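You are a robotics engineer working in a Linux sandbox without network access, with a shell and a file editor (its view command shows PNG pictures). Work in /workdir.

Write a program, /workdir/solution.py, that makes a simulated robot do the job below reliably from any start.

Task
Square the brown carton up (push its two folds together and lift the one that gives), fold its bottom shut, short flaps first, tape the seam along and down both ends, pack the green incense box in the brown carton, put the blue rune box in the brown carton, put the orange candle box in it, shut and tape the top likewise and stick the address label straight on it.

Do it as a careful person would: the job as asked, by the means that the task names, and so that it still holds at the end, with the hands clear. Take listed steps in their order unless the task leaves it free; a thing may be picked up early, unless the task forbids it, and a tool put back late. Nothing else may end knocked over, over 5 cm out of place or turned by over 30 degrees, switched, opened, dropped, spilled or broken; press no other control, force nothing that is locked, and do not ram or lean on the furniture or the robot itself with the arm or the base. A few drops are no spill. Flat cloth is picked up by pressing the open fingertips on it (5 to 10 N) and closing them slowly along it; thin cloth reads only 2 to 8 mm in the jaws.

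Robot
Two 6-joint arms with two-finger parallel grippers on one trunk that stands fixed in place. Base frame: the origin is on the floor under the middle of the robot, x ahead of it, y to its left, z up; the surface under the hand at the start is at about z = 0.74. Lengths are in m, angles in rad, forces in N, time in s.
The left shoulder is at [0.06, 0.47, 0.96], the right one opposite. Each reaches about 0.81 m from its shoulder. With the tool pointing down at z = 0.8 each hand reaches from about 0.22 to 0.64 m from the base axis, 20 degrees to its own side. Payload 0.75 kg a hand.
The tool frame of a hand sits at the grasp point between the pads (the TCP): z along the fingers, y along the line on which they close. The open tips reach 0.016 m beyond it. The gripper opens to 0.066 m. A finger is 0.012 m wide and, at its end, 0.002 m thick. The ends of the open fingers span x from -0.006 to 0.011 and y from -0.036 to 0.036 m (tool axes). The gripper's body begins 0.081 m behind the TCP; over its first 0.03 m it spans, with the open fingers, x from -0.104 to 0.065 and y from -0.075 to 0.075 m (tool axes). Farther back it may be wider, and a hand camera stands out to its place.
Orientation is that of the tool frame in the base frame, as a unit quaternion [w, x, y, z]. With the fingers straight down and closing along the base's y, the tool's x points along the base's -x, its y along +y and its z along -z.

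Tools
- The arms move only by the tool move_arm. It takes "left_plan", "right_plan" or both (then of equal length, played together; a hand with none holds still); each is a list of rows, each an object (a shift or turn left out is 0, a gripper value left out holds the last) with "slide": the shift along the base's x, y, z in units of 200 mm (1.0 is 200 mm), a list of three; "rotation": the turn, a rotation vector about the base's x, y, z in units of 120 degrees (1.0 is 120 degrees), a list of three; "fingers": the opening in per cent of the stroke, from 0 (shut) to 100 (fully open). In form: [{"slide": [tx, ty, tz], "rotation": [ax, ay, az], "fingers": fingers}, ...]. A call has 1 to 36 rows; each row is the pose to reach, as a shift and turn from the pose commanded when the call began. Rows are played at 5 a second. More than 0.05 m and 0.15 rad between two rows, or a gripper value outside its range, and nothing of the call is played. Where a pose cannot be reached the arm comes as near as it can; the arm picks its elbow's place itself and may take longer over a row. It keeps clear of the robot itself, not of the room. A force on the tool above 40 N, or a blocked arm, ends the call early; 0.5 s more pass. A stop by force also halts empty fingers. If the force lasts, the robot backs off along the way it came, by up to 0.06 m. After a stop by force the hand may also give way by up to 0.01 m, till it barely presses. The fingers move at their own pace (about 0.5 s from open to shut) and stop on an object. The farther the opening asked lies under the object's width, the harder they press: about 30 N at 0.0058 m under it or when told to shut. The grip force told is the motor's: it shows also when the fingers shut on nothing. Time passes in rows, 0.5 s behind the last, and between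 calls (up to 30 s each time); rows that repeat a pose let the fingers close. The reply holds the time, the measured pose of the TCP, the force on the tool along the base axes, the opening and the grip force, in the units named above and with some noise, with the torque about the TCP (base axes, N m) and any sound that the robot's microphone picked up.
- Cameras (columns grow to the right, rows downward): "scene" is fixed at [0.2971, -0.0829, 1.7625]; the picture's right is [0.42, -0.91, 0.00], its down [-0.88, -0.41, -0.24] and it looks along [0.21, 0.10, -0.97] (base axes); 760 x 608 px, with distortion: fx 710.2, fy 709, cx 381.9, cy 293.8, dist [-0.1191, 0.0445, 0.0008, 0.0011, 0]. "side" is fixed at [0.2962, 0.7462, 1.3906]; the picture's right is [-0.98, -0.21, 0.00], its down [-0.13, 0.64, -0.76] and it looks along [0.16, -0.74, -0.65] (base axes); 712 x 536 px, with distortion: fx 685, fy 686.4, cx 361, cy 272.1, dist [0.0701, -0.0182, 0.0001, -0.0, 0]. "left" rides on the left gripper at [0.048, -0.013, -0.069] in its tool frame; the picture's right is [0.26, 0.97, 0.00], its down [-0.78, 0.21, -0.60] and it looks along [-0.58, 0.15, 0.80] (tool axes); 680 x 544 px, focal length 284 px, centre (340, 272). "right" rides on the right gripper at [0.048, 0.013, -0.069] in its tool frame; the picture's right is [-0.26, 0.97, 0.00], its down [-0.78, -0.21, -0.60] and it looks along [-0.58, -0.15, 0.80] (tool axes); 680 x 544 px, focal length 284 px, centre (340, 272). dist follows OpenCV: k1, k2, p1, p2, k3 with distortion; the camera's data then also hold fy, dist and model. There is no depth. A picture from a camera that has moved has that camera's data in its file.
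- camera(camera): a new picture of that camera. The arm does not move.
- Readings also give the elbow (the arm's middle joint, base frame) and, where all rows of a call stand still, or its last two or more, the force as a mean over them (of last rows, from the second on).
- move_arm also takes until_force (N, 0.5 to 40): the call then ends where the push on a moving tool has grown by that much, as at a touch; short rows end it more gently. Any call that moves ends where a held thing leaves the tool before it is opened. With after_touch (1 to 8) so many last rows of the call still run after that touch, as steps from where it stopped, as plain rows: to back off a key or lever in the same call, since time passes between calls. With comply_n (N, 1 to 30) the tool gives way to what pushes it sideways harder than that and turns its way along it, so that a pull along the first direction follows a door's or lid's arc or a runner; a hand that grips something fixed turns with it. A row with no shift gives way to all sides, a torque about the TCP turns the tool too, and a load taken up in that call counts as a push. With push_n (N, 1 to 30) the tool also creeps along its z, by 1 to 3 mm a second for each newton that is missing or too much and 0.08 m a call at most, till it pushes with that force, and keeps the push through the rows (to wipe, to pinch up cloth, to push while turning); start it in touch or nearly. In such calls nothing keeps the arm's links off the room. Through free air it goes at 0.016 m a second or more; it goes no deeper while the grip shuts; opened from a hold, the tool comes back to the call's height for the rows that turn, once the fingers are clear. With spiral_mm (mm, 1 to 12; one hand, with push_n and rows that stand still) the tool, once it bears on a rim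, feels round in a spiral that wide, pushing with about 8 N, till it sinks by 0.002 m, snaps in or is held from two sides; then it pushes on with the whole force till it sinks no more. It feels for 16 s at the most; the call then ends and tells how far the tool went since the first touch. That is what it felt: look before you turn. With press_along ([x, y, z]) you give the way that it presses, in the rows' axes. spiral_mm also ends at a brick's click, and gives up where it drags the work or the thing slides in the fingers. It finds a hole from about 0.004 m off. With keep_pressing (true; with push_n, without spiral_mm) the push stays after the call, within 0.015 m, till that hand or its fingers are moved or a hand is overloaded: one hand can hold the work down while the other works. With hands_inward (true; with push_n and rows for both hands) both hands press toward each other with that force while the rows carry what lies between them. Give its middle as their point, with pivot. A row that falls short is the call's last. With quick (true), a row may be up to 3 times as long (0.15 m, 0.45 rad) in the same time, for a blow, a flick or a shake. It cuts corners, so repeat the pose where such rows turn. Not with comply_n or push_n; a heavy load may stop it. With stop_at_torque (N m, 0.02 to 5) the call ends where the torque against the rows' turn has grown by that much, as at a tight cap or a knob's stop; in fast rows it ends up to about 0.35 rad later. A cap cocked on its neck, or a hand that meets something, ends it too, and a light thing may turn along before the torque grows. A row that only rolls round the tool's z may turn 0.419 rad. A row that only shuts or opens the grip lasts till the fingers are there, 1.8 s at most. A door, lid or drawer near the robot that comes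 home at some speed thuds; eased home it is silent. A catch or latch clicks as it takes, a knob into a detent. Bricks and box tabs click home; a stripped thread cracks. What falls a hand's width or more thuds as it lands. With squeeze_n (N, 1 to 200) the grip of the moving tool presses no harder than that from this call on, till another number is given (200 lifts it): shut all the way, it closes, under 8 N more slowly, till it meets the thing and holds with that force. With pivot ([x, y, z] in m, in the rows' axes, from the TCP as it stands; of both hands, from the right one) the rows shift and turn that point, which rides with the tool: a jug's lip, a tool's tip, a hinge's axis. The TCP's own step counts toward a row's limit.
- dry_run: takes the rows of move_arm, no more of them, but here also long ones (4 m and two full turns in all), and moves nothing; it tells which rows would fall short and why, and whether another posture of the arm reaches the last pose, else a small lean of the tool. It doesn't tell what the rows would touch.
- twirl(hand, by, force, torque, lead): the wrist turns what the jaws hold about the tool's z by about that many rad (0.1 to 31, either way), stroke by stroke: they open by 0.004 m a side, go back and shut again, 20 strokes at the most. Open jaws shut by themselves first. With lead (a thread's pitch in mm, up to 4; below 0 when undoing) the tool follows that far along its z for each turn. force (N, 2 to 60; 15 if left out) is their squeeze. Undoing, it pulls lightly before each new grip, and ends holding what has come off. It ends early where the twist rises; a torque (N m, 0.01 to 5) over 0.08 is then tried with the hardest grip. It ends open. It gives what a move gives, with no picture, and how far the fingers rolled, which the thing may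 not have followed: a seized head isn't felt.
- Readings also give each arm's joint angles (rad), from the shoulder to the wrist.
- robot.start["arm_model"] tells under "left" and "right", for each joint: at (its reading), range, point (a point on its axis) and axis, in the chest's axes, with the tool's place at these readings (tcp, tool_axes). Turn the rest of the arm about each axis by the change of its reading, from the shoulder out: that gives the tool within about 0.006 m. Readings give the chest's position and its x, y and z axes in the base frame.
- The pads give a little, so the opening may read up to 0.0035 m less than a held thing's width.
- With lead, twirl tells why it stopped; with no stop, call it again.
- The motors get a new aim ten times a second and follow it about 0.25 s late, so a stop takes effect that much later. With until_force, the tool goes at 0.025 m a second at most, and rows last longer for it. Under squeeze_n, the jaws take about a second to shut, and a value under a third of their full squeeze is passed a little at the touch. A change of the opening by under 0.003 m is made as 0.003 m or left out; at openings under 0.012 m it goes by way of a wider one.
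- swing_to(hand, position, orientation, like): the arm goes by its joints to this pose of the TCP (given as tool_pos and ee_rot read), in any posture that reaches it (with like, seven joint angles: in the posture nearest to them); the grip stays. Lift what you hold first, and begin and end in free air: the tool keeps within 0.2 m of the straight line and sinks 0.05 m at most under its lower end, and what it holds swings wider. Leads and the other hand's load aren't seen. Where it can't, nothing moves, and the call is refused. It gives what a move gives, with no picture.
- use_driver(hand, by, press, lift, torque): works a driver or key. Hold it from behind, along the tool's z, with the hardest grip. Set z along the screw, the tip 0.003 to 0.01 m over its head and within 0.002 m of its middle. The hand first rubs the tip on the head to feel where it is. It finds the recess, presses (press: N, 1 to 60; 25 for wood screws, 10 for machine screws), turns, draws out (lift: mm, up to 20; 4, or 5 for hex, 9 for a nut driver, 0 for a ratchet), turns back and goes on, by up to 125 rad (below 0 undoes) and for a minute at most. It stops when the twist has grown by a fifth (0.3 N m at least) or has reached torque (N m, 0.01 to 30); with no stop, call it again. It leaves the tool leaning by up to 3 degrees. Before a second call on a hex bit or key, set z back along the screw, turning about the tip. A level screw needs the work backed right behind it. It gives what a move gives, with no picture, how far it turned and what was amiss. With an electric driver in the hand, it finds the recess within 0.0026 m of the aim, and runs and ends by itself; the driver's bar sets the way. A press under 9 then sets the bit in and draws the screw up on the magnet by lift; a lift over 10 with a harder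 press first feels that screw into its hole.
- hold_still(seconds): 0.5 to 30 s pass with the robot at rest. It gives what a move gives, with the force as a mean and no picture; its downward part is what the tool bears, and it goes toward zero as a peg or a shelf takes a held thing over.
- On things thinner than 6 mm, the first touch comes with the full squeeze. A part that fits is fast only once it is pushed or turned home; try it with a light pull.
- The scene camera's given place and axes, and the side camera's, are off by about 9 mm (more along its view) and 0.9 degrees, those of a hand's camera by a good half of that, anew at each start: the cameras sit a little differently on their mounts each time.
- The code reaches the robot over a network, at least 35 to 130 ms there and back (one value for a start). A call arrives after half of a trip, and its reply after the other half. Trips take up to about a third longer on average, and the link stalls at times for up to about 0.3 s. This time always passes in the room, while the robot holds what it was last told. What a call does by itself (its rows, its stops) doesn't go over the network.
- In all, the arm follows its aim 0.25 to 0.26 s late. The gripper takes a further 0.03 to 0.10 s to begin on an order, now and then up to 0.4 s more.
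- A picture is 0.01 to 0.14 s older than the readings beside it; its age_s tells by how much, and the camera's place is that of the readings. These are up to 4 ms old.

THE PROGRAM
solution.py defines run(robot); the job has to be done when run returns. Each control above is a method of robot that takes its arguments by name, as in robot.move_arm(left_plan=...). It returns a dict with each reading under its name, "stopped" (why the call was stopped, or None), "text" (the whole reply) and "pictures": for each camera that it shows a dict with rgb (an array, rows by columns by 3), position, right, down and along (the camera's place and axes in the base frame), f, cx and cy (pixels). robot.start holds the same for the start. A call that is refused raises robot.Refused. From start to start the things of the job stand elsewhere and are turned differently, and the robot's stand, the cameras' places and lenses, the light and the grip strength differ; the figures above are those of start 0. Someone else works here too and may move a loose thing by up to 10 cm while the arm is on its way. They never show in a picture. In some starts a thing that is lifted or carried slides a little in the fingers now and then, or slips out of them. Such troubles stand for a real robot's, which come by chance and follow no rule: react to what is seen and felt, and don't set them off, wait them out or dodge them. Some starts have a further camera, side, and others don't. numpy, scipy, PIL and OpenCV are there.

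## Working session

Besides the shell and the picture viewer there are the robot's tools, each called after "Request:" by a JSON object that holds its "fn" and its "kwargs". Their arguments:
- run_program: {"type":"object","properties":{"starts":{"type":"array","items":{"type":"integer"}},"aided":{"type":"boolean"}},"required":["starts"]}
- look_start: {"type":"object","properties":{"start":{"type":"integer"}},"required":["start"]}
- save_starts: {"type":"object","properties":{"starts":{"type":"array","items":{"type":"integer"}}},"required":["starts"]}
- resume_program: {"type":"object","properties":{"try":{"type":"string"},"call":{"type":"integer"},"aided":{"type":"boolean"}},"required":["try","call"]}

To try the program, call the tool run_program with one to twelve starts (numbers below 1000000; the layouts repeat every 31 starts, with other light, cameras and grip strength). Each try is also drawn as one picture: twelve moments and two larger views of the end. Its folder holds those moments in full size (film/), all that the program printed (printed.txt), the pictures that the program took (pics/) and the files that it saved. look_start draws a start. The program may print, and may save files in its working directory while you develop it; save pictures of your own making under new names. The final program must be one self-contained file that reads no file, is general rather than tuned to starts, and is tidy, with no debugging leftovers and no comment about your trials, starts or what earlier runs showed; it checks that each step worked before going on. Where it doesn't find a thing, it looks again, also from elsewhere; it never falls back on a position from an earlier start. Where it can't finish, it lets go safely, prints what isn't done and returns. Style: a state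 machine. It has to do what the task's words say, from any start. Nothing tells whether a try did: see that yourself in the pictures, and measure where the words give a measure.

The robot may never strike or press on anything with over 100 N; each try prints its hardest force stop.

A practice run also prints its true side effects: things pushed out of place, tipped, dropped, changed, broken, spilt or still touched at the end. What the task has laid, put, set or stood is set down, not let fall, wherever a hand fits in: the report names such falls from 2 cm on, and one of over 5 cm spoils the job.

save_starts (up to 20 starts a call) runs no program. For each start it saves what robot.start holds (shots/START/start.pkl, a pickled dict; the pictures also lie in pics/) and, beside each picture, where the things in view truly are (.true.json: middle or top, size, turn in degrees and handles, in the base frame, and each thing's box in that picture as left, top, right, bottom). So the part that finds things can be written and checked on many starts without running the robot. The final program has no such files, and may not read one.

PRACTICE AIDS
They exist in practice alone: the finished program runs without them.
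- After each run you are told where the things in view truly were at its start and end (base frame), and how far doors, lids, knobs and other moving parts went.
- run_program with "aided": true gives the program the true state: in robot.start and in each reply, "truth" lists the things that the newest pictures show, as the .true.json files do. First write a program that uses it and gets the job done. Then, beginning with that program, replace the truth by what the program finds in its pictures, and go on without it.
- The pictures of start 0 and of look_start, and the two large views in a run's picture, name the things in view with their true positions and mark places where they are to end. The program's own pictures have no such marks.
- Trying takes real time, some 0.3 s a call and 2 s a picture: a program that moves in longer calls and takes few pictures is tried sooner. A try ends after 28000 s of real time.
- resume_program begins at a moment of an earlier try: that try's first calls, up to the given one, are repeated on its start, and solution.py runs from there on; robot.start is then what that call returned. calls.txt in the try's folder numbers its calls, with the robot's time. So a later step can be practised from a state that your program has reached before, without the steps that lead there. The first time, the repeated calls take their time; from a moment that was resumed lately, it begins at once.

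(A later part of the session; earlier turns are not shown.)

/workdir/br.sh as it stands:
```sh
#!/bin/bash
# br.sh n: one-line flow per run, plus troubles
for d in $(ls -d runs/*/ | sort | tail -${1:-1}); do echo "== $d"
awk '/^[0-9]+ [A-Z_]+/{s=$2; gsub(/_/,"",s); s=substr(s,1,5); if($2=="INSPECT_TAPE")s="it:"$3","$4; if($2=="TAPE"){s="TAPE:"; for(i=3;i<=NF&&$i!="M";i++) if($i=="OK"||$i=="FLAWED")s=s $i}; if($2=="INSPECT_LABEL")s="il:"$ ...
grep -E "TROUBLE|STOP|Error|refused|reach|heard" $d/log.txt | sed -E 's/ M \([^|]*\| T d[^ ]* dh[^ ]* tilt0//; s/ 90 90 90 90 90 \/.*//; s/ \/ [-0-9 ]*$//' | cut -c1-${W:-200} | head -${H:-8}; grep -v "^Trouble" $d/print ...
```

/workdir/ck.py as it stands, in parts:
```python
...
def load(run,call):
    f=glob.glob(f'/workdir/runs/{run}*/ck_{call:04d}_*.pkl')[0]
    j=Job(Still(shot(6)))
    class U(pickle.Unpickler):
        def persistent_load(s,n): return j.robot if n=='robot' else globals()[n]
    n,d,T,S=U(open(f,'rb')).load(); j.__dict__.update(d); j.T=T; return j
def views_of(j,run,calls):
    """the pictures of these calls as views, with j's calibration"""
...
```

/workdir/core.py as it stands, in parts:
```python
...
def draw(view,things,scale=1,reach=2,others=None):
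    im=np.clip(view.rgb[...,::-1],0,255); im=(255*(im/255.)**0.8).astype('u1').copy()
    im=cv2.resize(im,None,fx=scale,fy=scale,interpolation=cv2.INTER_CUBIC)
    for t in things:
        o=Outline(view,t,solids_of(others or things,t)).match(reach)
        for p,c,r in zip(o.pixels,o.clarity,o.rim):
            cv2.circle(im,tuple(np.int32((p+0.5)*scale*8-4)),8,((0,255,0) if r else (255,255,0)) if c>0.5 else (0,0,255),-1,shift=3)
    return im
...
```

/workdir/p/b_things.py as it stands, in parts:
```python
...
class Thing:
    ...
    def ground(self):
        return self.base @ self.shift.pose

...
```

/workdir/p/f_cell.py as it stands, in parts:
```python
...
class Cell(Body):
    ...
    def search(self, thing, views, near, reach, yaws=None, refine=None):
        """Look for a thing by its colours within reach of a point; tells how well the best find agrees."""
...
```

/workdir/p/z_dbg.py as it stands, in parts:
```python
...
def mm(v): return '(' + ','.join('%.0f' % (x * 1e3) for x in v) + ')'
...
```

Request:
{"fn": "run_program", "kwargs": {"starts": [334,338,1117,1009,1144,1094,1135,1049], "aided": true}}

```text
start 334: the program ran to its end; ended at 1310 s after 743 calls; force stops 0; side effects: none; picture: runs/142_start334/film.png
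truly, at the start (base frame, m): brown carton middle [0.414, 0.057, 0.742], turned -80.0 degrees; green incense box middle [0.584, 0.325, 0.762], turned 87.0 degrees; brown carton inside top [0.37, 0.049, 0.818], turned -80.0 degrees; blue rune box middle [0.45, -0.325, 0.765], turned -97.0 degrees; orange candle box middle [0.551, -0.314, 0.774], turned -86.0 degrees; address label middle [0.45, 0.34, 0.824], turned 84.0 degrees; label feeder middle [0.424, 0.343, 0.786], turned 84.0 degrees; brown carton left wall middle [0.408, 0.091, 0.748], turned to 2.0 degrees (shut 90.0, open 0.0); brown carton left bottom flap middle [0.325, 0.076, 0.748], turned to 0.0 degrees (shut 90.0, open 0.0); brown carton left top flap middle [0.492, 0.106, 0.748], turned to 0.0 degrees (shut 90.0, open 0.0); brown carton front bottom flap middle [0.327, 0.041, 0.742], turned to 0.0 degrees (shut 90.0, open 0.0); order board middle [0.485, 0.336, 0.744], turned 84.0 degrees; brown carton front top flap middle [0.502, 0.072, 0.742], turned to 0.0 degrees (shut 90.0, open 0.0); brown carton back bottom flap middle [0.353, -0.107, 0.751], turned to 0.0 degrees (shut 90.0, open 0.0); brown carton right bottom flap middle [0.363, -0.14, 0.744], turned to -0.0 degrees (shut 90.0, open 0.0); brown carton back wall middle [0.441, -0.091, 0.751], turned to 178.0 degrees (shut 90.0, open 0.0)
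truly, at the end (base frame, m): brown carton middle [0.443, 0.072, 0.792], turned -17.0 degrees; green incense box middle [0.416, -0.044, 0.76], turned 164.0 degrees; brown carton inside top [0.42, -0.001, 0.748], turned -17.0 degrees; blue rune box middle [0.467, 0.007, 0.763], turned -17.0 degrees; orange candle box middle [0.383, 0.034, 0.772], turned 72.0 degrees; address label middle [0.427, 0.025, 0.845], turned 69.0 degrees; brown carton left top flap middle [0.35, 0.021, 0.839], turned to 89.9 degrees (shut 90.0, open 0.0); brown carton left wall middle [0.314, 0.032, 0.792], turned to 89.8 degrees (shut 90.0, open 0.0); brown carton back top flap middle [0.409, -0.038, 0.843], turned to 89.9 degrees (shut 90.0, open 0.0); brown carton back wall middle [0.398, -0.074, 0.792], turned to 90.2 degrees (shut 90.0, open 0.0); label feeder middle [0.425, 0.343, 0.786], turned 84.0 degrees; brown carton front top flap middle [0.432, 0.036, 0.843], turned to 90.2 degrees (shut 90.0, open 0.0); brown carton left bottom flap middle [0.35, 0.021, 0.745], turned to 89.7 degrees (shut 90.0, open 0.0); brown carton back bottom flap middle [0.409, -0.038, 0.742], turned to 90.0 degrees (shut 90.0, open 0.0); brown carton right top flap middle [0.491, -0.023, 0.839], turned to 89.9 degrees (shut 90.0, open 0.0); brown carton front bottom flap middle [0.432, 0.036, 0.742], turned to 90.0 degrees (shut 90.0, open 0.0)
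truly, parts that move: brown carton left wall turns from 90 (shut) to 0 (open) degrees: 2 at the start, 2 to 108.1 on the way, 89.8 at the end; brown carton left bottom flap turns from 90 (shut) to 0 (open) degrees: 0 at the start, -22.3 to 91.9 on the way, 89.7 at the end; brown carton left top flap turns from 90 (shut) to 0 (open) degrees: 0 at the start, -42 to 97.3 on the way, 89.9 at the end; brown carton front bottom flap turns from 90 (shut) to 0 (open) degrees: 0 at the start, -0.6 to 90.3 on the way, 90 at the end; brown carton front top flap turns from 90 (shut) to 0 (open) degrees: 0 at the start, -38.5 to 90.3 on the way, 90.2 at the end; brown carton back bottom flap turns from 90 (shut) to 0 (open) degrees: 0 at the start, -0.6 to 90.3 on the way, 90 at the end; brown carton right bottom flap turns from 90 (shut) to 0 (open) degrees: -0 at the start, -22 to 102.6 on the way, 89.7 at the end; brown carton back wall turns from 90 (shut) to 0 (open) degrees: 178 at the start, 71.9 to 178 on the way, 90.2 at the end
The job is done.

start 338: the program ran to its end; ended at 973 s after 519 calls; force stops 0; side effects: none; picture: runs/142_start338/film.png
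truly, at the start (base frame, m): brown carton middle [0.331, 0.042, 0.742], turned -6.0 degrees; green incense box middle [0.309, 0.33, 0.762], turned -88.0 degrees; brown carton inside top [0.326, -0.002, 0.818], turned -6.0 degrees; blue rune box middle [0.309, -0.597, 0.765], turned -5.0 degrees; orange candle box middle [0.294, -0.497, 0.774], turned 6.0 degrees; address label middle [0.444, 0.329, 0.824], turned -91.0 degrees; brown carton left top flap middle [0.306, 0.13, 0.748], turned to 0.0 degrees (shut 90.0, open 0.0); brown carton left wall middle [0.296, 0.046, 0.748], turned to 2.0 degrees (shut 90.0, open 0.0); brown carton front top flap middle [0.341, 0.13, 0.742], turned to 0.0 degrees (shut 90.0, open 0.0); brown carton left bottom flap middle [0.287, -0.039, 0.748], turned to 0.0 degrees (shut 90.0, open 0.0); brown carton back top flap middle [0.49, 0.114, 0.751], turned to 0.0 degrees (shut 90.0, open 0.0); brown carton back wall middle [0.48, 0.025, 0.751], turned to 178.0 degrees (shut 90.0, open 0.0); brown carton front bottom flap middle [0.321, -0.046, 0.742], turned to 0.0 degrees (shut 90.0, open 0.0); brown carton back bottom flap middle [0.47, -0.063, 0.751], turned to 0.0 degrees (shut 90.0, open 0.0); label feeder middle [0.47, 0.328, 0.786], turned -91.0 degrees; order board middle [0.409, 0.329, 0.744], turned -91.0 degrees
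truly, at the end (base frame, m): brown carton middle [0.496, -0.005, 0.792], turned -92.0 degrees; green incense box middle [0.374, -0.007, 0.76], turned 88.0 degrees; brown carton inside top [0.42, -0.001, 0.748], turned -92.0 degrees; blue rune box middle [0.377, -0.606, 0.765], turned -4.0 degrees; orange candle box middle [0.294, -0.497, 0.774], turned 6.0 degrees; address label middle [0.444, 0.329, 0.824], turned -91.0 degrees; tape gun board middle [0.379, -0.477, 0.744], turned 0.0 degrees; red tape gun middle [0.437, -0.47, 0.778], turned 100.0 degrees; brown carton left top flap middle [0.425, 0.136, 0.868], turned to -41.8 degrees (shut 90.0, open 0.0); brown carton back top flap middle [0.318, 0.003, 0.872], turned to -39.9 degrees (shut 90.0, open 0.0); brown carton left wall middle [0.424, 0.11, 0.792], turned to 89.9 degrees (shut 90.0, open 0.0); brown carton back wall middle [0.343, 0.002, 0.792], turned to 90.1 degrees (shut 90.0, open 0.0); order board middle [0.409, 0.329, 0.744], turned -91.0 degrees; label feeder middle [0.47, 0.328, 0.786], turned -91.0 degrees; brown carton left bottom flap middle [0.423, 0.072, 0.745], turned to 89.8 degrees (shut 90.0, open 0.0); brown carton back bottom flap middle [0.381, 0.0, 0.742], turned to 90.0 degrees (shut 90.0, open 0.0)
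truly, parts that move: brown carton left top flap turns from 90 (shut) to 0 (open) degrees: 0 at the start, -41.8 to 5 on the way, -41.8 at the end; brown carton left wall turns from 90 (shut) to 0 (open) degrees: 2 at the start, 2 to 109.8 on the way, 89.9 at the end; brown carton front top flap turns from 90 (shut) to 0 (open) degrees: 0 at the start, -38.1 to 2 on the way, -38 at the end; brown carton left bottom flap turns from 90 (shut) to 0 (open) degrees: 0 at the start, -21 to 91.1 on the way, 89.8 at the end; brown carton back top flap turns from 90 (shut) to 0 (open) degrees: 0 at the start, -40 to 1 on the way, -39.9 at the end; brown carton back wall turns from 90 (shut) to 0 (open) degrees: 178 at the start, 70.2 to 178 on the way, 90.1 at the end; brown carton front bottom flap turns from 90 (shut) to 0 (open) degrees: 0 at the start, -0.4 to 90.3 on the way, 90.1 at the end; brown carton back bottom flap turns from 90 (shut) to 0 (open) degrees: 0 at the start, -0.1 to 90.3 on the way, 90 at the end
Trouble as I tried to pick a box up: the right hand has missed the blue rune box
Trouble as I tried to pick a box up: the blue rune box is not where it was
Trouble as I tried to pick a box up: the blue rune box is not where it was
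Trouble as I tried to pick a box up: the blue rune box is not where it was
Trouble as I tried to pick a box up: the blue rune box is not where it was

start 1117: the program ran to its end; ended at 1368 s after 731 calls; force stops 0; side effects: none; picture: runs/142_start1117/film.png
truly, at the start (base frame, m): brown carton middle [0.417, 0.01, 0.742], turned -81.0 degrees; green incense box middle [0.516, 0.255, 0.762], turned -3.0 degrees; brown carton inside top [0.373, 0.003, 0.818], turned -81.0 degrees; blue rune box middle [0.658, -0.465, 0.765], turned 96.0 degrees; orange candle box middle [0.563, -0.499, 0.774], turned 107.0 degrees; address label middle [0.53, 0.389, 0.824], turned -6.0 degrees; red tape gun middle [0.516, -0.36, 0.778], turned -159.0 degrees; brown carton back wall middle [0.441, -0.138, 0.751], turned to 178.0 degrees (shut 90.0, open 0.0); brown carton back bottom flap middle [0.353, -0.152, 0.751], turned to 0.0 degrees (shut 90.0, open 0.0); brown carton back top flap middle [0.529, -0.123, 0.751], turned to 0.0 degrees (shut 90.0, open 0.0); tape gun board middle [0.527, -0.42, 0.744], turned 101.0 degrees; brown carton left bottom flap middle [0.327, 0.031, 0.748], turned to 0.0 degrees (shut 90.0, open 0.0); brown carton front bottom flap middle [0.329, -0.004, 0.742], turned to 0.0 degrees (shut 90.0, open 0.0); brown carton left wall middle [0.411, 0.045, 0.748], turned to 2.0 degrees (shut 90.0, open 0.0); brown carton front top flap middle [0.504, 0.025, 0.742], turned to 0.0 degrees (shut 90.0, open 0.0); carton leaflet middle [0.714, -0.013, 0.873], turned -90.0 degrees
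truly, at the end (base frame, m): brown carton middle [0.536, -0.043, 0.792], turned -57.0 degrees; green incense box middle [0.433, -0.112, 0.76], turned -54.0 degrees; brown carton inside top [0.472, -0.085, 0.748], turned -57.0 degrees; blue rune box middle [0.511, -0.108, 0.763], turned 123.0 degrees; orange candle box middle [0.465, -0.032, 0.772], turned -148.0 degrees; address label middle [0.452, -0.097, 0.845], turned -146.0 degrees; brown carton back wall middle [0.407, -0.128, 0.792], turned to 90.2 degrees (shut 90.0, open 0.0); brown carton back top flap middle [0.439, -0.107, 0.843], turned to 90.1 degrees (shut 90.0, open 0.0); brown carton left top flap middle [0.431, -0.024, 0.839], turned to 89.8 degrees (shut 90.0, open 0.0); brown carton left wall middle [0.41, 0.008, 0.792], turned to 89.8 degrees (shut 90.0, open 0.0); brown carton right top flap middle [0.512, -0.147, 0.839], turned to 89.8 degrees (shut 90.0, open 0.0); brown carton back bottom flap middle [0.439, -0.107, 0.742], turned to 90.0 degrees (shut 90.0, open 0.0); brown carton front top flap middle [0.504, -0.064, 0.843], turned to 90.1 degrees (shut 90.0, open 0.0); red tape gun middle [0.51, -0.356, 0.778], turned -160.0 degrees; brown carton left bottom flap middle [0.431, -0.024, 0.745], turned to 89.7 degrees (shut 90.0, open 0.0); brown carton right wall middle [0.533, -0.179, 0.792], turned to 89.8 degrees (shut 90.0, open 0.0)
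truly, parts that move: brown carton back wall turns from 90 (shut) to 0 (open) degrees: 178 at the start, 71.2 to 178 on the way, 90.2 at the end; brown carton back bottom flap turns from 90 (shut) to 0 (open) degrees: 0 at the start, -0.3 to 90.3 on the way, 90 at the end; brown carton back top flap turns from 90 (shut) to 0 (open) degrees: 0 at the start, -38.8 to 90.3 on the way, 90.1 at the end; brown carton left bottom flap turns from 90 (shut) to 0 (open) degrees: 0 at the start, -21.6 to 91.5 on the way, 89.7 at the end; brown carton front bottom flap turns from 90 (shut) to 0 (open) degrees: 0 at the start, -0.1 to 90.3 on the way, 90 at the end; brown carton left wall turns from 90 (shut) to 0 (open) degrees: 2 at the start, 2 to 108.8 on the way, 89.8 at the end; brown carton front top flap turns from 90 (shut) to 0 (open) degrees: 0 at the start, -37.8 to 90.3 on the way, 90.1 at the end; brown carton left top flap turns from 90 (shut) to 0 (open) degrees: 0 at the start, -42 to 99.6 on the way, 89.8 at the end
The job is done.

start 1009: the program ran to its end; ended at 1285 s after 714 calls; force stops 0; side effects: none; picture: runs/142_start1009/film.png
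truly, at the start (base frame, m): brown carton middle [0.432, -0.016, 0.742], turned -112.0 degrees; green incense box middle [0.358, 0.227, 0.762], turned -2.0 degrees; brown carton inside top [0.39, 0.001, 0.818], turned -112.0 degrees; blue rune box middle [0.353, -0.384, 0.765], turned -87.0 degrees; orange candle box middle [0.45, -0.356, 0.774], turned -76.0 degrees; address label middle [0.371, 0.361, 0.824], turned -5.0 degrees; brown carton back bottom flap middle [0.293, -0.121, 0.751], turned to 0.0 degrees (shut 90.0, open 0.0); brown carton back wall middle [0.375, -0.155, 0.751], turned to 178.0 degrees (shut 90.0, open 0.0); brown carton back top flap middle [0.458, -0.188, 0.751], turned to 0.0 degrees (shut 90.0, open 0.0); brown carton left bottom flap middle [0.366, 0.049, 0.748], turned to 0.0 degrees (shut 90.0, open 0.0); brown carton front bottom flap middle [0.349, 0.018, 0.742], turned to 0.0 degrees (shut 90.0, open 0.0); brown carton left wall middle [0.445, 0.017, 0.748], turned to 2.0 degrees (shut 90.0, open 0.0); brown carton front top flap middle [0.514, -0.049, 0.742], turned to 0.0 degrees (shut 90.0, open 0.0); brown carton left top flap middle [0.524, -0.015, 0.748], turned to 0.0 degrees (shut 90.0, open 0.0); order board middle [0.368, 0.326, 0.744], turned -5.0 degrees; label feeder middle [0.374, 0.387, 0.786], turned -5.0 degrees
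truly, at the end (base frame, m): brown carton middle [0.538, -0.044, 0.792], turned -56.0 degrees; green incense box middle [0.443, -0.121, 0.76], turned -53.0 degrees; brown carton inside top [0.475, -0.087, 0.748], turned -56.0 degrees; blue rune box middle [0.519, -0.113, 0.763], turned -56.0 degrees; orange candle box middle [0.467, -0.035, 0.772], turned -57.0 degrees; address label middle [0.457, -0.104, 0.845], turned -146.0 degrees; brown carton back wall middle [0.411, -0.13, 0.792], turned to 90.2 degrees (shut 90.0, open 0.0); brown carton back top flap middle [0.443, -0.109, 0.843], turned to 90.1 degrees (shut 90.0, open 0.0); label feeder middle [0.374, 0.387, 0.786], turned -5.0 degrees; order board middle [0.368, 0.326, 0.744], turned -5.0 degrees; brown carton left top flap middle [0.434, -0.026, 0.839], turned to 89.8 degrees (shut 90.0, open 0.0); brown carton right top flap middle [0.516, -0.148, 0.839], turned to 89.8 degrees (shut 90.0, open 0.0); brown carton left wall middle [0.412, 0.006, 0.792], turned to 89.8 degrees (shut 90.0, open 0.0); brown carton back bottom flap middle [0.443, -0.109, 0.742], turned to 90.0 degrees (shut 90.0, open 0.0); brown carton front top flap middle [0.507, -0.065, 0.843], turned to 90.2 degrees (shut 90.0, open 0.0); brown carton left bottom flap middle [0.434, -0.026, 0.745], turned to 89.7 degrees (shut 90.0, open 0.0)
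truly, parts that move: brown carton back bottom flap turns from 90 (shut) to 0 (open) degrees: 0 at the start, -1 to 90.3 on the way, 90 at the end; brown carton back wall turns from 90 (shut) to 0 (open) degrees: 178 at the start, 71.4 to 178 on the way, 90.2 at the end; brown carton back top flap turns from 90 (shut) to 0 (open) degrees: 0 at the start, -39.2 to 90.3 on the way, 90.1 at the end; brown carton left bottom flap turns from 90 (shut) to 0 (open) degrees: 0 at the start, -21.8 to 93.8 on the way, 89.7 at the end; brown carton front bottom flap turns from 90 (shut) to 0 (open) degrees: 0 at the start, -0.1 to 90.3 on the way, 90 at the end; brown carton left wall turns from 90 (shut) to 0 (open) degrees: 2 at the start, 2 to 108.6 on the way, 89.8 at the end; brown carton front top flap turns from 90 (shut) to 0 (open) degrees: 0 at the start, -41.5 to 90.3 on the way, 90.2 at the end; brown carton left top flap turns from 90 (shut) to 0 (open) degrees: 0 at the start, -43.3 to 98.1 on the way, 89.8 at the end
The job is done.

start 1144: the program ran to its end; ended at 1459 s after 751 calls; force stops 0; side effects: none; picture: runs/142_start1144/film.png
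truly, at the start (base frame, m): brown carton middle [0.331, 0.042, 0.742], turned -6.0 degrees; green incense box middle [0.309, 0.33, 0.762], turned -88.0 degrees; brown carton inside top [0.326, -0.002, 0.818], turned -6.0 degrees; blue rune box middle [0.309, -0.597, 0.765], turned -5.0 degrees; orange candle box middle [0.294, -0.497, 0.774], turned 6.0 degrees; address label middle [0.444, 0.329, 0.824], turned -91.0 degrees; brown carton left top flap middle [0.306, 0.13, 0.748], turned to 0.0 degrees (shut 90.0, open 0.0); brown carton front top flap middle [0.341, 0.13, 0.742], turned to 0.0 degrees (shut 90.0, open 0.0); brown carton left wall middle [0.296, 0.046, 0.748], turned to 2.0 degrees (shut 90.0, open 0.0); brown carton front bottom flap middle [0.321, -0.046, 0.742], turned to 0.0 degrees (shut 90.0, open 0.0); brown carton back bottom flap middle [0.47, -0.063, 0.751], turned to 0.0 degrees (shut 90.0, open 0.0); brown carton back top flap middle [0.49, 0.114, 0.751], turned to 0.0 degrees (shut 90.0, open 0.0); brown carton left bottom flap middle [0.287, -0.039, 0.748], turned to 0.0 degrees (shut 90.0, open 0.0); brown carton back wall middle [0.48, 0.025, 0.751], turned to 178.0 degrees (shut 90.0, open 0.0); red tape gun middle [0.44, -0.478, 0.778], turned 100.0 degrees; label feeder middle [0.47, 0.328, 0.786], turned -91.0 degrees
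truly, at the end (base frame, m): brown carton middle [0.539, -0.047, 0.792], turned -57.0 degrees; green incense box middle [0.444, -0.127, 0.76], turned 121.0 degrees; brown carton inside top [0.475, -0.089, 0.748], turned -57.0 degrees; blue rune box middle [0.515, -0.114, 0.763], turned 123.0 degrees; orange candle box middle [0.468, -0.039, 0.772], turned -148.0 degrees; address label middle [0.494, -0.075, 0.845], turned -147.0 degrees; brown carton back wall middle [0.411, -0.131, 0.792], turned to 90.1 degrees (shut 90.0, open 0.0); brown carton back top flap middle [0.443, -0.11, 0.843], turned to 90.0 degrees (shut 90.0, open 0.0); order board middle [0.409, 0.329, 0.744], turned -91.0 degrees; brown carton left top flap middle [0.435, -0.028, 0.839], turned to 89.9 degrees (shut 90.0, open 0.0); label feeder middle [0.47, 0.328, 0.786], turned -91.0 degrees; brown carton left wall middle [0.414, 0.004, 0.792], turned to 89.9 degrees (shut 90.0, open 0.0); brown carton right top flap middle [0.516, -0.151, 0.839], turned to 89.9 degrees (shut 90.0, open 0.0); brown carton back bottom flap middle [0.443, -0.11, 0.742], turned to 90.0 degrees (shut 90.0, open 0.0); brown carton front top flap middle [0.508, -0.068, 0.843], turned to 90.2 degrees (shut 90.0, open 0.0); red tape gun middle [0.443, -0.475, 0.778], turned 98.0 degrees
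truly, parts that move: brown carton left top flap turns from 90 (shut) to 0 (open) degrees: 0 at the start, -41.3 to 92.8 on the way, 89.9 at the end; brown carton front top flap turns from 90 (shut) to 0 (open) degrees: 0 at the start, -37.9 to 90.3 on the way, 90.2 at the end; brown carton left wall turns from 90 (shut) to 0 (open) degrees: 2 at the start, 2 to 109.3 on the way, 89.9 at the end; brown carton front bottom flap turns from 90 (shut) to 0 (open) degrees: 0 at the start, -1.2 to 90.3 on the way, 90 at the end; brown carton back bottom flap turns from 90 (shut) to 0 (open) degrees: 0 at the start, -1 to 90.3 on the way, 90 at the end; brown carton back top flap turns from 90 (shut) to 0 (open) degrees: 0 at the start, -41.5 to 90.3 on the way, 90 at the end; brown carton left bottom flap turns from 90 (shut) to 0 (open) degrees: 0 at the start, -21.2 to 90 on the way, 89.7 at the end; brown carton back wall turns from 90 (shut) to 0 (open) degrees: 178 at the start, 70.7 to 178 on the way, 90.1 at the end
Trouble as I tried to pick a box up: the green incense box is not where it was
The job is done.

start 1094: the program ran to its end; ended at 1211 s after 681 calls; force stops 0; side effects: none; picture: runs/142_start1094/film.png
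truly, at the start (base frame, m): brown carton middle [0.44, 0.048, 0.742], turned -79.0 degrees; green incense box middle [0.534, 0.221, 0.762], turned 1.0 degrees; brown carton inside top [0.396, 0.04, 0.818], turned -79.0 degrees; blue rune box middle [0.595, -0.504, 0.765], turned 80.0 degrees; orange candle box middle [0.494, -0.509, 0.774], turned 91.0 degrees; address label middle [0.539, 0.356, 0.824], turned -2.0 degrees; brown carton left wall middle [0.433, 0.083, 0.748], turned to 2.0 degrees (shut 90.0, open 0.0); brown carton left bottom flap middle [0.35, 0.066, 0.748], turned to 0.0 degrees (shut 90.0, open 0.0); brown carton front bottom flap middle [0.353, 0.031, 0.742], turned to 0.0 degrees (shut 90.0, open 0.0); brown carton left top flap middle [0.517, 0.099, 0.748], turned to 0.0 degrees (shut 90.0, open 0.0); brown carton front top flap middle [0.527, 0.066, 0.742], turned to 0.0 degrees (shut 90.0, open 0.0); brown carton back bottom flap middle [0.382, -0.116, 0.751], turned to 0.0 degrees (shut 90.0, open 0.0); order board middle [0.538, 0.321, 0.744], turned -2.0 degrees; brown carton back wall middle [0.469, -0.099, 0.751], turned to 178.0 degrees (shut 90.0, open 0.0); label feeder middle [0.54, 0.382, 0.786], turned -2.0 degrees; brown carton back top flap middle [0.556, -0.081, 0.751], turned to 0.0 degrees (shut 90.0, open 0.0)
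truly, at the end (base frame, m): brown carton middle [0.532, -0.05, 0.792], turned -55.0 degrees; green incense box middle [0.422, -0.113, 0.76], turned -54.0 degrees; brown carton inside top [0.469, -0.093, 0.748], turned -55.0 degrees; blue rune box middle [0.51, -0.115, 0.763], turned 124.0 degrees; orange candle box middle [0.46, -0.043, 0.772], turned -55.0 degrees; address label middle [0.448, -0.105, 0.845], turned -145.0 degrees; brown carton back top flap middle [0.437, -0.115, 0.843], turned to 90.1 degrees (shut 90.0, open 0.0); brown carton back wall middle [0.405, -0.137, 0.792], turned to 90.1 degrees (shut 90.0, open 0.0); brown carton left top flap middle [0.427, -0.032, 0.839], turned to 89.8 degrees (shut 90.0, open 0.0); brown carton left wall middle [0.405, -0.001, 0.792], turned to 89.9 degrees (shut 90.0, open 0.0); brown carton right top flap middle [0.51, -0.154, 0.839], turned to 89.8 degrees (shut 90.0, open 0.0); brown carton back bottom flap middle [0.437, -0.115, 0.742], turned to 90.0 degrees (shut 90.0, open 0.0); red tape gun middle [0.481, -0.363, 0.778], turned -177.0 degrees; brown carton front top flap middle [0.5, -0.071, 0.843], turned to 90.1 degrees (shut 90.0, open 0.0); brown carton left bottom flap middle [0.427, -0.032, 0.745], turned to 89.7 degrees (shut 90.0, open 0.0); brown carton right wall middle [0.532, -0.185, 0.792], turned to 89.9 degrees (shut 90.0, open 0.0)
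truly, parts that move: brown carton left wall turns from 90 (shut) to 0 (open) degrees: 2 at the start, 2 to 110.1 on the way, 89.9 at the end; brown carton left bottom flap turns from 90 (shut) to 0 (open) degrees: 0 at the start, -20.2 to 92.4 on the way, 89.7 at the end; brown carton front bottom flap turns from 90 (shut) to 0 (open) degrees: 0 at the start, -1.5 to 90.3 on the way, 90 at the end; brown carton left top flap turns from 90 (shut) to 0 (open) degrees: 0 at the start, -42.8 to 97.9 on the way, 89.8 at the end; brown carton front top flap turns from 90 (shut) to 0 (open) degrees: 0 at the start, -39.3 to 90.3 on the way, 90.1 at the end; brown carton back bottom flap turns from 90 (shut) to 0 (open) degrees: 0 at the start, -1.5 to 90.3 on the way, 90 at the end; brown carton back wall turns from 90 (shut) to 0 (open) degrees: 178 at the start, 69.9 to 178 on the way, 90.1 at the end; brown carton back top flap turns from 90 (shut) to 0 (open) degrees: 0 at the start, -43 to 90.3 on the way, 90.1 at the end
The job is done.

start 1135: the program ran to its end; ended at 1507 s after 813 calls; force stops 0; side effects: none; picture: runs/142_start1135/film.png
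truly, at the start (base frame, m): green incense box middle [0.657, 0.283, 0.762], turned 75.0 degrees; brown carton inside top [0.459, 0.05, 0.818], turned -91.0 degrees; blue rune box middle [0.435, -0.33, 0.765], turned -93.0 degrees; orange candle box middle [0.534, -0.312, 0.774], turned -82.0 degrees; address label middle [0.529, 0.326, 0.824], turned 72.0 degrees; brown carton back bottom flap middle [0.413, -0.099, 0.751], turned to 0.0 degrees (shut 90.0, open 0.0); brown carton right bottom flap middle [0.417, -0.135, 0.744], turned to -0.0 degrees (shut 90.0, open 0.0); brown carton back wall middle [0.502, -0.1, 0.751], turned to 178.0 degrees (shut 90.0, open 0.0); brown carton right wall middle [0.502, -0.136, 0.744], turned to 2.0 degrees (shut 90.0, open 0.0); brown carton front bottom flap middle [0.415, 0.05, 0.742], turned to 0.0 degrees (shut 90.0, open 0.0); brown carton left bottom flap middle [0.419, 0.086, 0.748], turned to 0.0 degrees (shut 90.0, open 0.0); label feeder middle [0.504, 0.334, 0.786], turned 72.0 degrees; brown carton back top flap middle [0.591, -0.101, 0.751], turned to 0.0 degrees (shut 90.0, open 0.0); brown carton right top flap middle [0.587, -0.136, 0.744], turned to -0.0 degrees (shut 90.0, open 0.0); brown carton left wall middle [0.504, 0.085, 0.748], turned to 2.0 degrees (shut 90.0, open 0.0); brown carton front top flap middle [0.592, 0.049, 0.742], turned to 0.0 degrees (shut 90.0, open 0.0)
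truly, at the end (base frame, m): brown carton middle [0.454, -0.003, 0.792], turned -16.0 degrees; green incense box middle [0.432, -0.127, 0.76], turned -17.0 degrees; brown carton inside top [0.432, -0.077, 0.748], turned -16.0 degrees; blue rune box middle [0.481, -0.067, 0.763], turned -18.0 degrees; orange candle box middle [0.397, -0.041, 0.772], turned 71.0 degrees; address label middle [0.437, -0.059, 0.846], turned -110.0 degrees; brown carton left top flap middle [0.362, -0.056, 0.839], turned to 89.8 degrees (shut 90.0, open 0.0); brown carton back top flap middle [0.421, -0.114, 0.843], turned to 89.9 degrees (shut 90.0, open 0.0); brown carton left wall middle [0.325, -0.046, 0.792], turned to 89.9 degrees (shut 90.0, open 0.0); brown carton back wall middle [0.411, -0.151, 0.792], turned to 90.1 degrees (shut 90.0, open 0.0); brown carton front top flap middle [0.443, -0.04, 0.843], turned to 90.1 degrees (shut 90.0, open 0.0); brown carton left bottom flap middle [0.362, -0.056, 0.745], turned to 89.7 degrees (shut 90.0, open 0.0); brown carton back bottom flap middle [0.421, -0.114, 0.742], turned to 90.0 degrees (shut 90.0, open 0.0); brown carton right top flap middle [0.503, -0.098, 0.839], turned to 89.8 degrees (shut 90.0, open 0.0); label feeder middle [0.504, 0.334, 0.786], turned 72.0 degrees; brown carton front bottom flap middle [0.443, -0.04, 0.742], turned to 90.0 degrees (shut 90.0, open 0.0)
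truly, parts that move: brown carton back bottom flap turns from 90 (shut) to 0 (open) degrees: 0 at the start, -1.4 to 90.3 on the way, 90 at the end; brown carton right bottom flap turns from 90 (shut) to 0 (open) degrees: -0 at the start, -21.9 to 98.2 on the way, 89.7 at the end; brown carton back wall turns from 90 (shut) to 0 (open) degrees: 178 at the start, 71.3 to 178 on the way, 90.1 at the end; brown carton right wall turns from 90 (shut) to 0 (open) degrees: 2 at the start, 2 to 108.7 on the way, 89.9 at the end; brown carton front bottom flap turns from 90 (shut) to 0 (open) degrees: 0 at the start, -1.5 to 90.3 on the way, 90 at the end; brown carton left bottom flap turns from 90 (shut) to 0 (open) degrees: 0 at the start, -21.3 to 90.7 on the way, 89.7 at the end; brown carton back top flap turns from 90 (shut) to 0 (open) degrees: 0 at the start, -40.3 to 90.3 on the way, 89.9 at the end; brown carton right top flap turns from 90 (shut) to 0 (open) degrees: -0 at the start, -41.9 to 98.5 on the way, 89.8 at the end
Trouble as I tried to tape the seam: the seam is out of the gun's reach
Trouble as I tried to pick a box up: the blue rune box is not where it was
The job is done.

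start 1049: the program ran to its end; ended at 1316 s after 707 calls; force stops 0; side effects: none; picture: runs/142_start1049/film.png
truly, at the start (base frame, m): brown carton middle [0.434, 0.065, 0.742], turned -82.0 degrees; green incense box middle [0.449, 0.366, 0.762], turned -76.0 degrees; brown carton inside top [0.39, 0.059, 0.818], turned -82.0 degrees; blue rune box middle [0.653, -0.505, 0.765], turned 67.0 degrees; orange candle box middle [0.553, -0.488, 0.774], turned 78.0 degrees; address label middle [0.581, 0.392, 0.824], turned -79.0 degrees; brown carton back bottom flap middle [0.366, -0.095, 0.751], turned to 0.0 degrees (shut 90.0, open 0.0); brown carton back wall middle [0.454, -0.083, 0.751], turned to 178.0 degrees (shut 90.0, open 0.0); brown carton left bottom flap middle [0.345, 0.088, 0.748], turned to 0.0 degrees (shut 90.0, open 0.0); brown carton front bottom flap middle [0.346, 0.053, 0.742], turned to 0.0 degrees (shut 90.0, open 0.0); brown carton left wall middle [0.429, 0.1, 0.748], turned to 2.0 degrees (shut 90.0, open 0.0); brown carton back top flap middle [0.542, -0.071, 0.751], turned to 0.0 degrees (shut 90.0, open 0.0); brown carton left top flap middle [0.513, 0.112, 0.748], turned to 0.0 degrees (shut 90.0, open 0.0); red tape gun middle [0.58, -0.343, 0.778], turned 172.0 degrees; brown carton front top flap middle [0.522, 0.077, 0.742], turned to 0.0 degrees (shut 90.0, open 0.0); tape gun board middle [0.56, -0.401, 0.744], turned 72.0 degrees
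truly, at the end (base frame, m): brown carton middle [0.541, -0.045, 0.792], turned -56.0 degrees; green incense box middle [0.446, -0.123, 0.76], turned -58.0 degrees; blue rune box middle [0.516, -0.113, 0.763], turned -56.0 degrees; orange candle box middle [0.473, -0.041, 0.772], turned -147.0 degrees; address label middle [0.496, -0.071, 0.845], turned -146.0 degrees; brown carton back top flap middle [0.445, -0.11, 0.843], turned to 89.9 degrees (shut 90.0, open 0.0); brown carton back wall middle [0.414, -0.131, 0.792], turned to 90.1 degrees (shut 90.0, open 0.0); brown carton left top flap middle [0.436, -0.027, 0.839], turned to 89.9 degrees (shut 90.0, open 0.0); brown carton right top flap middle [0.518, -0.149, 0.839], turned to 89.9 degrees (shut 90.0, open 0.0); brown carton back bottom flap middle [0.445, -0.11, 0.742], turned to 90.0 degrees (shut 90.0, open 0.0); brown carton left wall middle [0.415, 0.004, 0.792], turned to 89.9 degrees (shut 90.0, open 0.0); brown carton front top flap middle [0.509, -0.067, 0.843], turned to 90.2 degrees (shut 90.0, open 0.0); brown carton left bottom flap middle [0.436, -0.027, 0.745], turned to 89.7 degrees (shut 90.0, open 0.0); brown carton right wall middle [0.54, -0.181, 0.792], turned to 89.9 degrees (shut 90.0, open 0.0); brown carton front bottom flap middle [0.509, -0.067, 0.742], turned to 90.0 degrees (shut 90.0, open 0.0); red tape gun middle [0.581, -0.342, 0.778], turned 170.0 degrees
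truly, parts that move: brown carton back bottom flap turns from 90 (shut) to 0 (open) degrees: 0 at the start, 0 to 90.3 on the way, 90 at the end; brown carton back wall turns from 90 (shut) to 0 (open) degrees: 178 at the start, 69.8 to 178 on the way, 90.1 at the end; brown carton left bottom flap turns from 90 (shut) to 0 (open) degrees: 0 at the start, -21.3 to 90.7 on the way, 89.7 at the end; brown carton front bottom flap turns from 90 (shut) to 0 (open) degrees: 0 at the start, -0.8 to 90.3 on the way, 90 at the end; brown carton left wall turns from 90 (shut) to 0 (open) degrees: 2 at the start, 2 to 110.2 on the way, 89.9 at the end; brown carton back top flap turns from 90 (shut) to 0 (open) degrees: 0 at the start, -42.1 to 90.3 on the way, 89.9 at the end; brown carton left top flap turns from 90 (shut) to 0 (open) degrees: 0 at the start, -41.5 to 96.5 on the way, 89.9 at the end; brown carton front top flap turns from 90 (shut) to 0 (open) degrees: 0 at the start, -36.6 to 90.3 on the way, 90.2 at the end
Trouble as I tried to pick a box up: the orange candle box is not where it was
The job is done.
```

```bash
cd /workdir; ./br.sh 8; tail -22 runs/142_start338/log.txt | cut -c1-150; ls runs/142_start338/pics/*.png | xargs -n1 basename | sort -n | tail -62 | tr '\n' ' '
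```

```text
== runs/142_start1009/
SURVE LINEU SQUAR STAND TRUEU BEND SHORT LONGF CREAS TURN TAKEG TAPE:OK it:##0.65,##0.53 PUTGU TURN TIPOV STAND SPREA SPREA PICK STOW PICK STOW PICK STOW SHORT LONGF CREAS TURN TAKEG TAPE:OK it:##0.64,##0.62 PUTGU PEEL STICK il:True addre(-4,24,53)0 M-0.3 
  #415 swing_to was refused: it found no way there; nothing moved
  #656 swing_to was refused: it found no way there; nothing moved
The job is done.
== runs/142_start1049/
SURVE LINEU SQUAR STAND BEND SHORT LONGF CREAS TURN TAKEG TAPE:OK it:##0.50,##0.59 PUTGU TURN TIPOV STAND SPREA SPREA PICK STOW PICK STOW PICK!443 RECOV PICK STOW SHORT LONGF CREAS TURN TAKEG TAPE:OK it:##0.59,##0.60 PUTGU PEEL STICK il:True addre(4,-25,53)0 M-0.0 
  #286 swing_to was refused: it found no way there; nothing moved
443 PICK TROUBLE #451 the orange candle box is not where it was ['pick', 'come_to', 'confirm'] last0.00 90 -42 -42 -41 -36
The job is done.
== runs/142_start1094/
SURVE SQUAR STAND BEND SHORT LONGF CREAS TURN TAKEG TAPE:OK it:##0.36,##0.52 PUTGU TURN TIPOV STAND SPREA SPREA PICK STOW PICK STOW PICK STOW SHORT LONGF CREAS TURN TAKEG TAPE:OK it:##0.38,##0.55 PUTGU PEEL STICK il:True addre(2,24,53)1 M1.2 
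  #212 swing_to was refused: it found no way there; nothing moved
  #620 swing_to was refused: it found no way there; nothing moved
The job is done.
== runs/142_start1117/
SURVE LINEU SQUAR STAND BEND SHORT LONGF CREAS TURN TAKEG TAPE:FLAWED it:##0.44,##0.53 TAPE:OK it:##0.42,##0.56 PUTGU TURN TIPOV STAND SPREA SPREA PICK STOW PICK STOW PICK STOW SHORT LONGF CREAS TURN TAKEG TAPE:OK it:##0.58,##0.60 PUTGU PEEL STICK il:True addre(1,23,53)1 M1.0 
The job is done.
== runs/142_start1135/
SURVE LINEU SQUAR STAND TRUEU BEND SHORT LONGF CREAS TURN TAKEG TAPE:!246 RECOV PUTGU TAKEG TAPE:OK it:##0.61,##0.55 PUTGU TURN TIPOV STAND SPREA SPREA PICK PICK STOW PICK!498 RECOV PICK STOW PICK STOW SHORT LONGF CREAS TURN TAKEG TAPE:OK it:##0.61,##0.40 PUTGU TURN PEEL STICK il:True addre(1,-19,54)-4 M-3.6 
246 TAPE TROUBLE #257 the seam is out of the gun's reach ['tape', 'poise_gun', 'taping_ways'] rg0.67/-13(-5,1,-2) last0.32 90 86 86 42 42
498 PICK TROUBLE #503 the blue rune box is not where it was ['pick', 'come_to', 'confirm'] last0.15 90 -42 -42 -40 -37
The job is done.
== runs/142_start1144/
SURVE LINEU LINEU SQUAR STAND TRUEU BEND SHORT LONGF CREAS TURN TAKEG TAPE:OK it:##0.58,##0.63 PUTGU TURN TIPOV STAND SPREA SPREA PICK!430 RECOV PICK STOW PICK STOW PICK STOW SHORT LONGF CREAS TURN TAKEG TAPE:OK it:##0.53,##0.58 PUTGU PEEL STICK il:True addre(2,-23,53)-0 M-0.4 
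430 PICK TROUBLE #439 the green incense box is not where it was ['pick', 'come_to', 'confirm'] last0.63 90 -41 -41 -40 -37
The job is done.
== runs/142_start334/
SURVE LINEU SQUAR STAND BEND SHORT LONGF CREAS TURN TAKEG TAPE:OK it:##0.63,##0.54 PUTGU TURN TIPOV STAND SPREA SPREA PICK STOW PICK STOW PICK STOW SHORT LONGF CREAS TURN TAKEG TAPE:OK it:##0.63,##0.60 PUTGU TURN PEEL STICK il:True addre(2,-27,53)-4 M-4.3 
The job is done.
== runs/142_start338/
SURVE LINEU LINEU SQUAR STAND BEND SHORT LONGF CREAS TURN TAKEG TAPE:OK it:##0.61,##0.66 PUTGU TURN TIPOV STAND SPREA SPREA PICK STOW PICK!450 RECOV PICK!468 RECOV PICK!483 RECOV PICK!498 RECOV PICK!513 
450 PICK TROUBLE #460 the right hand has missed the blue rune box ['pick', 'take'] cf1.00 last1.00 90 -42 -42 -40 -38
468 PICK TROUBLE #474 the blue rune box is not where it was ['pick', 'spot'] last0.33 90 -42 -42 -40 -38
483 PICK TROUBLE #489 the blue rune box is not where it was ['pick', 'spot'] last0.29 90 -42 -42 -40 -38
498 PICK TROUBLE #504 the blue rune box is not where it was ['pick', 'spot'] last0.34 90 -42 -42 -40 -38
513 PICK TROUBLE #519 the blue rune box is not where it was ['pick', 'spot'] last0.34 90 -42 -42 -40 -38
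239 TURN cf0.93 w0.91 M (452,-67,866) h124 90 87 87 43 45 | T d(-2,-0,-0) dh0.0 tilt0 90 86 86 43 43 / 0 1 1 1
254 TAKE_GUN cf0.37 w21.6 M (452,-67,866) h124 90 87 87 43 45 | T d(-2,-0,-0) dh0.0 tilt0 90 86 86 43 43 / 0 1 1 1
265 TAPE rg0.75/15(-1,2,-1) cf0.75 OK M (454,-67,866) h124 90 90 90 90 90 | T d(-0,0,0) dh0.1 tilt0 90 90 90 90 90 / 0 1 1 0
318 INSPECT_TAPE #################0.61 #####0.66 M (452,-67,866) h124 90 90 90 90 90 | T d(-2,-0,0) dh0.3 tilt0 90 90 90 90 90 / 0 1 1 0
321 PUT_GUN tr0.87 M (452,-67,866) h124 90 90 90 90 90 | T d(-2,-0,0) dh0.2 tilt0 90 90 90 90 90 / 0 1 1 0
335 TURN cf0.88 w0.95 M (419,0,866) h91 90 90 90 90 90 | T d(-2,-0,0) dh0.2 tilt0 90 90 90 90 90 / 0 1 0 1
350 TIP_OVER cf0.93 w0.97 M (466,1,818) h90 90 5 -1 -3 -0 | T d(-1,-0,-0) dh0.2 tilt0 90 0 1 1 -0 / 90 90 90 90
367 STAND cf0.21 w0.95 M (421,1,793) h90 90 -8 -10 0 1 | T d(-0,-1,0) dh0.1 tilt0 90 -8 -9 1 -0 / 90 90 90 90
393 SPREAD cf0.94 w0.97 M (420,-4,793) h88 90 -8 -10 -41 -39 | T d(-3,-2,1) dh0.1 tilt0 90 -8 -9 -40 -38 / 90 90 90 90
407 SPREAD cf0.96 w0.96 M (417,-2,793) h87 90 -42 -43 -41 -39 | T d(-2,-1,1) dh-0.2 tilt0 90 -42 -42 -40 -38 / 90 90 90 90
421 PICK cf0.86 w34.3 M (417,-2,793) h87 90 -42 -43 -41 -39 | T d(-2,-1,1) dh-0.2 tilt0 90 -42 -42 -40 -38 / 90 90 90 90
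433 STOW cf0.91 w0.94 tr0.99 green(-7,45,-32)0 M (418,-2,793) h88 90 -43 -43 -41 -37 | T d(-2,-0,1) dh0.1 tilt0 90 -42 -42 -40 -38 / 90 90 90 90
450 PICK TROUBLE #460 the right hand has missed the blue rune box ['pick', 'take'] cf1.00 last1.00 M (418,-2,793) h88 90 -43 -43 -41 -37 | T d(-2,-0,1
460 RECOVER M (418,-2,793) h87 90 -42 -43 -40 -37 | T d(-2,-0,1) dh-0.1 tilt0 90 -42 -42 -40 -38 / 90 90 90 90
468 PICK TROUBLE #474 the blue rune box is not where it was ['pick', 'spot'] last0.33 M (418,-2,793) h87 90 -42 -43 -40 -37 | T d(-2,-1,1) dh-0.1 tilt
474 RECOVER M (418,-2,793) h87 90 -42 -42 -40 -36 | T d(-1,-1,1) dh-0.1 tilt0 90 -42 -42 -40 -38 / 90 90 90 90
483 PICK TROUBLE #489 the blue rune box is not where it was ['pick', 'spot'] last0.29 M (418,-2,793) h87 90 -42 -42 -40 -36 | T d(-1,-1,1) dh-0.1 tilt
489 RECOVER M (419,-2,793) h88 90 -42 -42 -41 -35 | T d(-1,-1,1) dh0.0 tilt0 90 -42 -42 -40 -38 / 90 90 90 90
498 PICK TROUBLE #504 the blue rune box is not where it was ['pick', 'spot'] last0.34 M (419,-2,793) h88 90 -42 -42 -41 -35 | T d(-1,-1,1) dh-0.0 tilt
504 RECOVER M (418,-2,793) h88 90 -42 -43 -40 -36 | T d(-1,-0,1) dh0.0 tilt0 90 -42 -42 -40 -38 / 90 90 90 90
513 PICK TROUBLE #519 the blue rune box is not where it was ['pick', 'spot'] last0.34 M (418,-2,793) h88 90 -42 -43 -40 -36 | T d(-1,-0,1) dh0.0 tilt0
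calls 519 cpu 171
381_right.png 382_scene.png 390_scene.png 391_left.png 392_right.png 396_left.png 398_right.png 399_scene.png 409_scene.png 410_left.png 411_right.png 422_left.png 424_right.png 425_scene.png 431_scene.png 432_left.png 433_right.png 436_left.png 438_right.png 439_scene.png 445_scene.png 446_left.png 447_right.png 450_left.png 452_right.png 453_scene.png 454_scene.png 456_left.png 461_left.png 470_scene.png 471_left.png 472_right.png 480_left.png 482_right.png 483_scene.png 484_scene.png 486_right.png 488_right.png 498_left.png 500_right.png 501_scene.png 502_scene.png 505_scene.png 507_right.png 513_left.png 515_right.png 516_scene.png 517_scene.png 520_scene.png 522_right.png 528_left.png 530_right.png 531_scene.png 532_scene.png 535_scene.png 537_right.png 543_left.png 545_right.png 546_scene.png 547_scene.png 550_scene.png 552_right.png 
```

```bash
cd /workdir && export OMP_NUM_THREADS=1 OPENBLAS_NUM_THREADS=1; sed -n 448,476p runs/142_start338/calls.txt | tr '\n' ';'; cat > t84.py <<'E'
exec(open('/workdir/ck.py').read())
run='142_start338'; st,rec=pickle.load(open(f'runs/{run}/rec.pkl','rb'))
last=None
for i,(n,c,r) in enumerate(rec):
    for t in r.get('truth',[]):
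        if t['name'].startswith('blue') and i>420:
            s=(np.round(t['centre'],3).tolist(),t['yaw'])
            if s!=last: print(i+1,n,c,s); last=s
j=load(run,468); b=j.boxes[1]; V=views_of(j,run,[451,453,455,469,472,474])
ims=[draw(v,[b]) for v in V[:3]]
print([ (v.camera.name,v.file[-14:]) for v in V])
print('search',j.search(b,[V[4]],(0.5,0),0.7),mm(b.centre),b.ground.yaw)
ims+=[draw(v,[b]) for v in V[3:]]
ims=[cv2.resize(i,(570,456),interpolation=cv2.INTER_AREA) for i in ims]
cv2.imwrite('v/m.png',np.vstack([np.hstack(ims[:3]),np.hstack(ims[3:])]))
E
python3 t84.py
```

```text
448 831.3 s move_arm;449 831.5 s camera;450 831.6 s camera;451 833.5 s camera;452 838.2 s move_arm;453 838.2 s camera;454 849.0 s move_arm;455 849.1 s camera;456 850.3 s move_arm;457 851.2 s move_arm;458 852.0 s move_arm;459 853.4 s move_arm;460 854.8 s move_arm;461 855.8 s move_arm;462 858.1 s move_arm;463 860.5 s move_arm;464 861.7 s move_arm;465 861.8 s camera;466 865.6 s move_arm;467 865.7 s camera;468 865.9 s camera;469 873.0 s camera;470 875.5 s move_arm;471 878.1 s move_arm;472 878.2 s camera;473 881.5 s move_arm;474 881.6 s camera;475 882.7 s move_arm;476 885.1 s move_arm;422 camera scene ([0.309, -0.597, 0.765], -5.0)
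455 camera right ([0.313, -0.598, 0.765], -5.0)
456 move_arm None ([0.377, -0.606, 0.765], -4.0)
[('scene', '/484_scene.png'), ('right', '/486_right.png'), ('right', '/488_right.png'), ('scene', '/502_scene.png'), ('scene', '/505_scene.png'), ('right', '/507_right.png')]
search 0.9825014625177321 (374,-606,765) 3.0710447277078927
```

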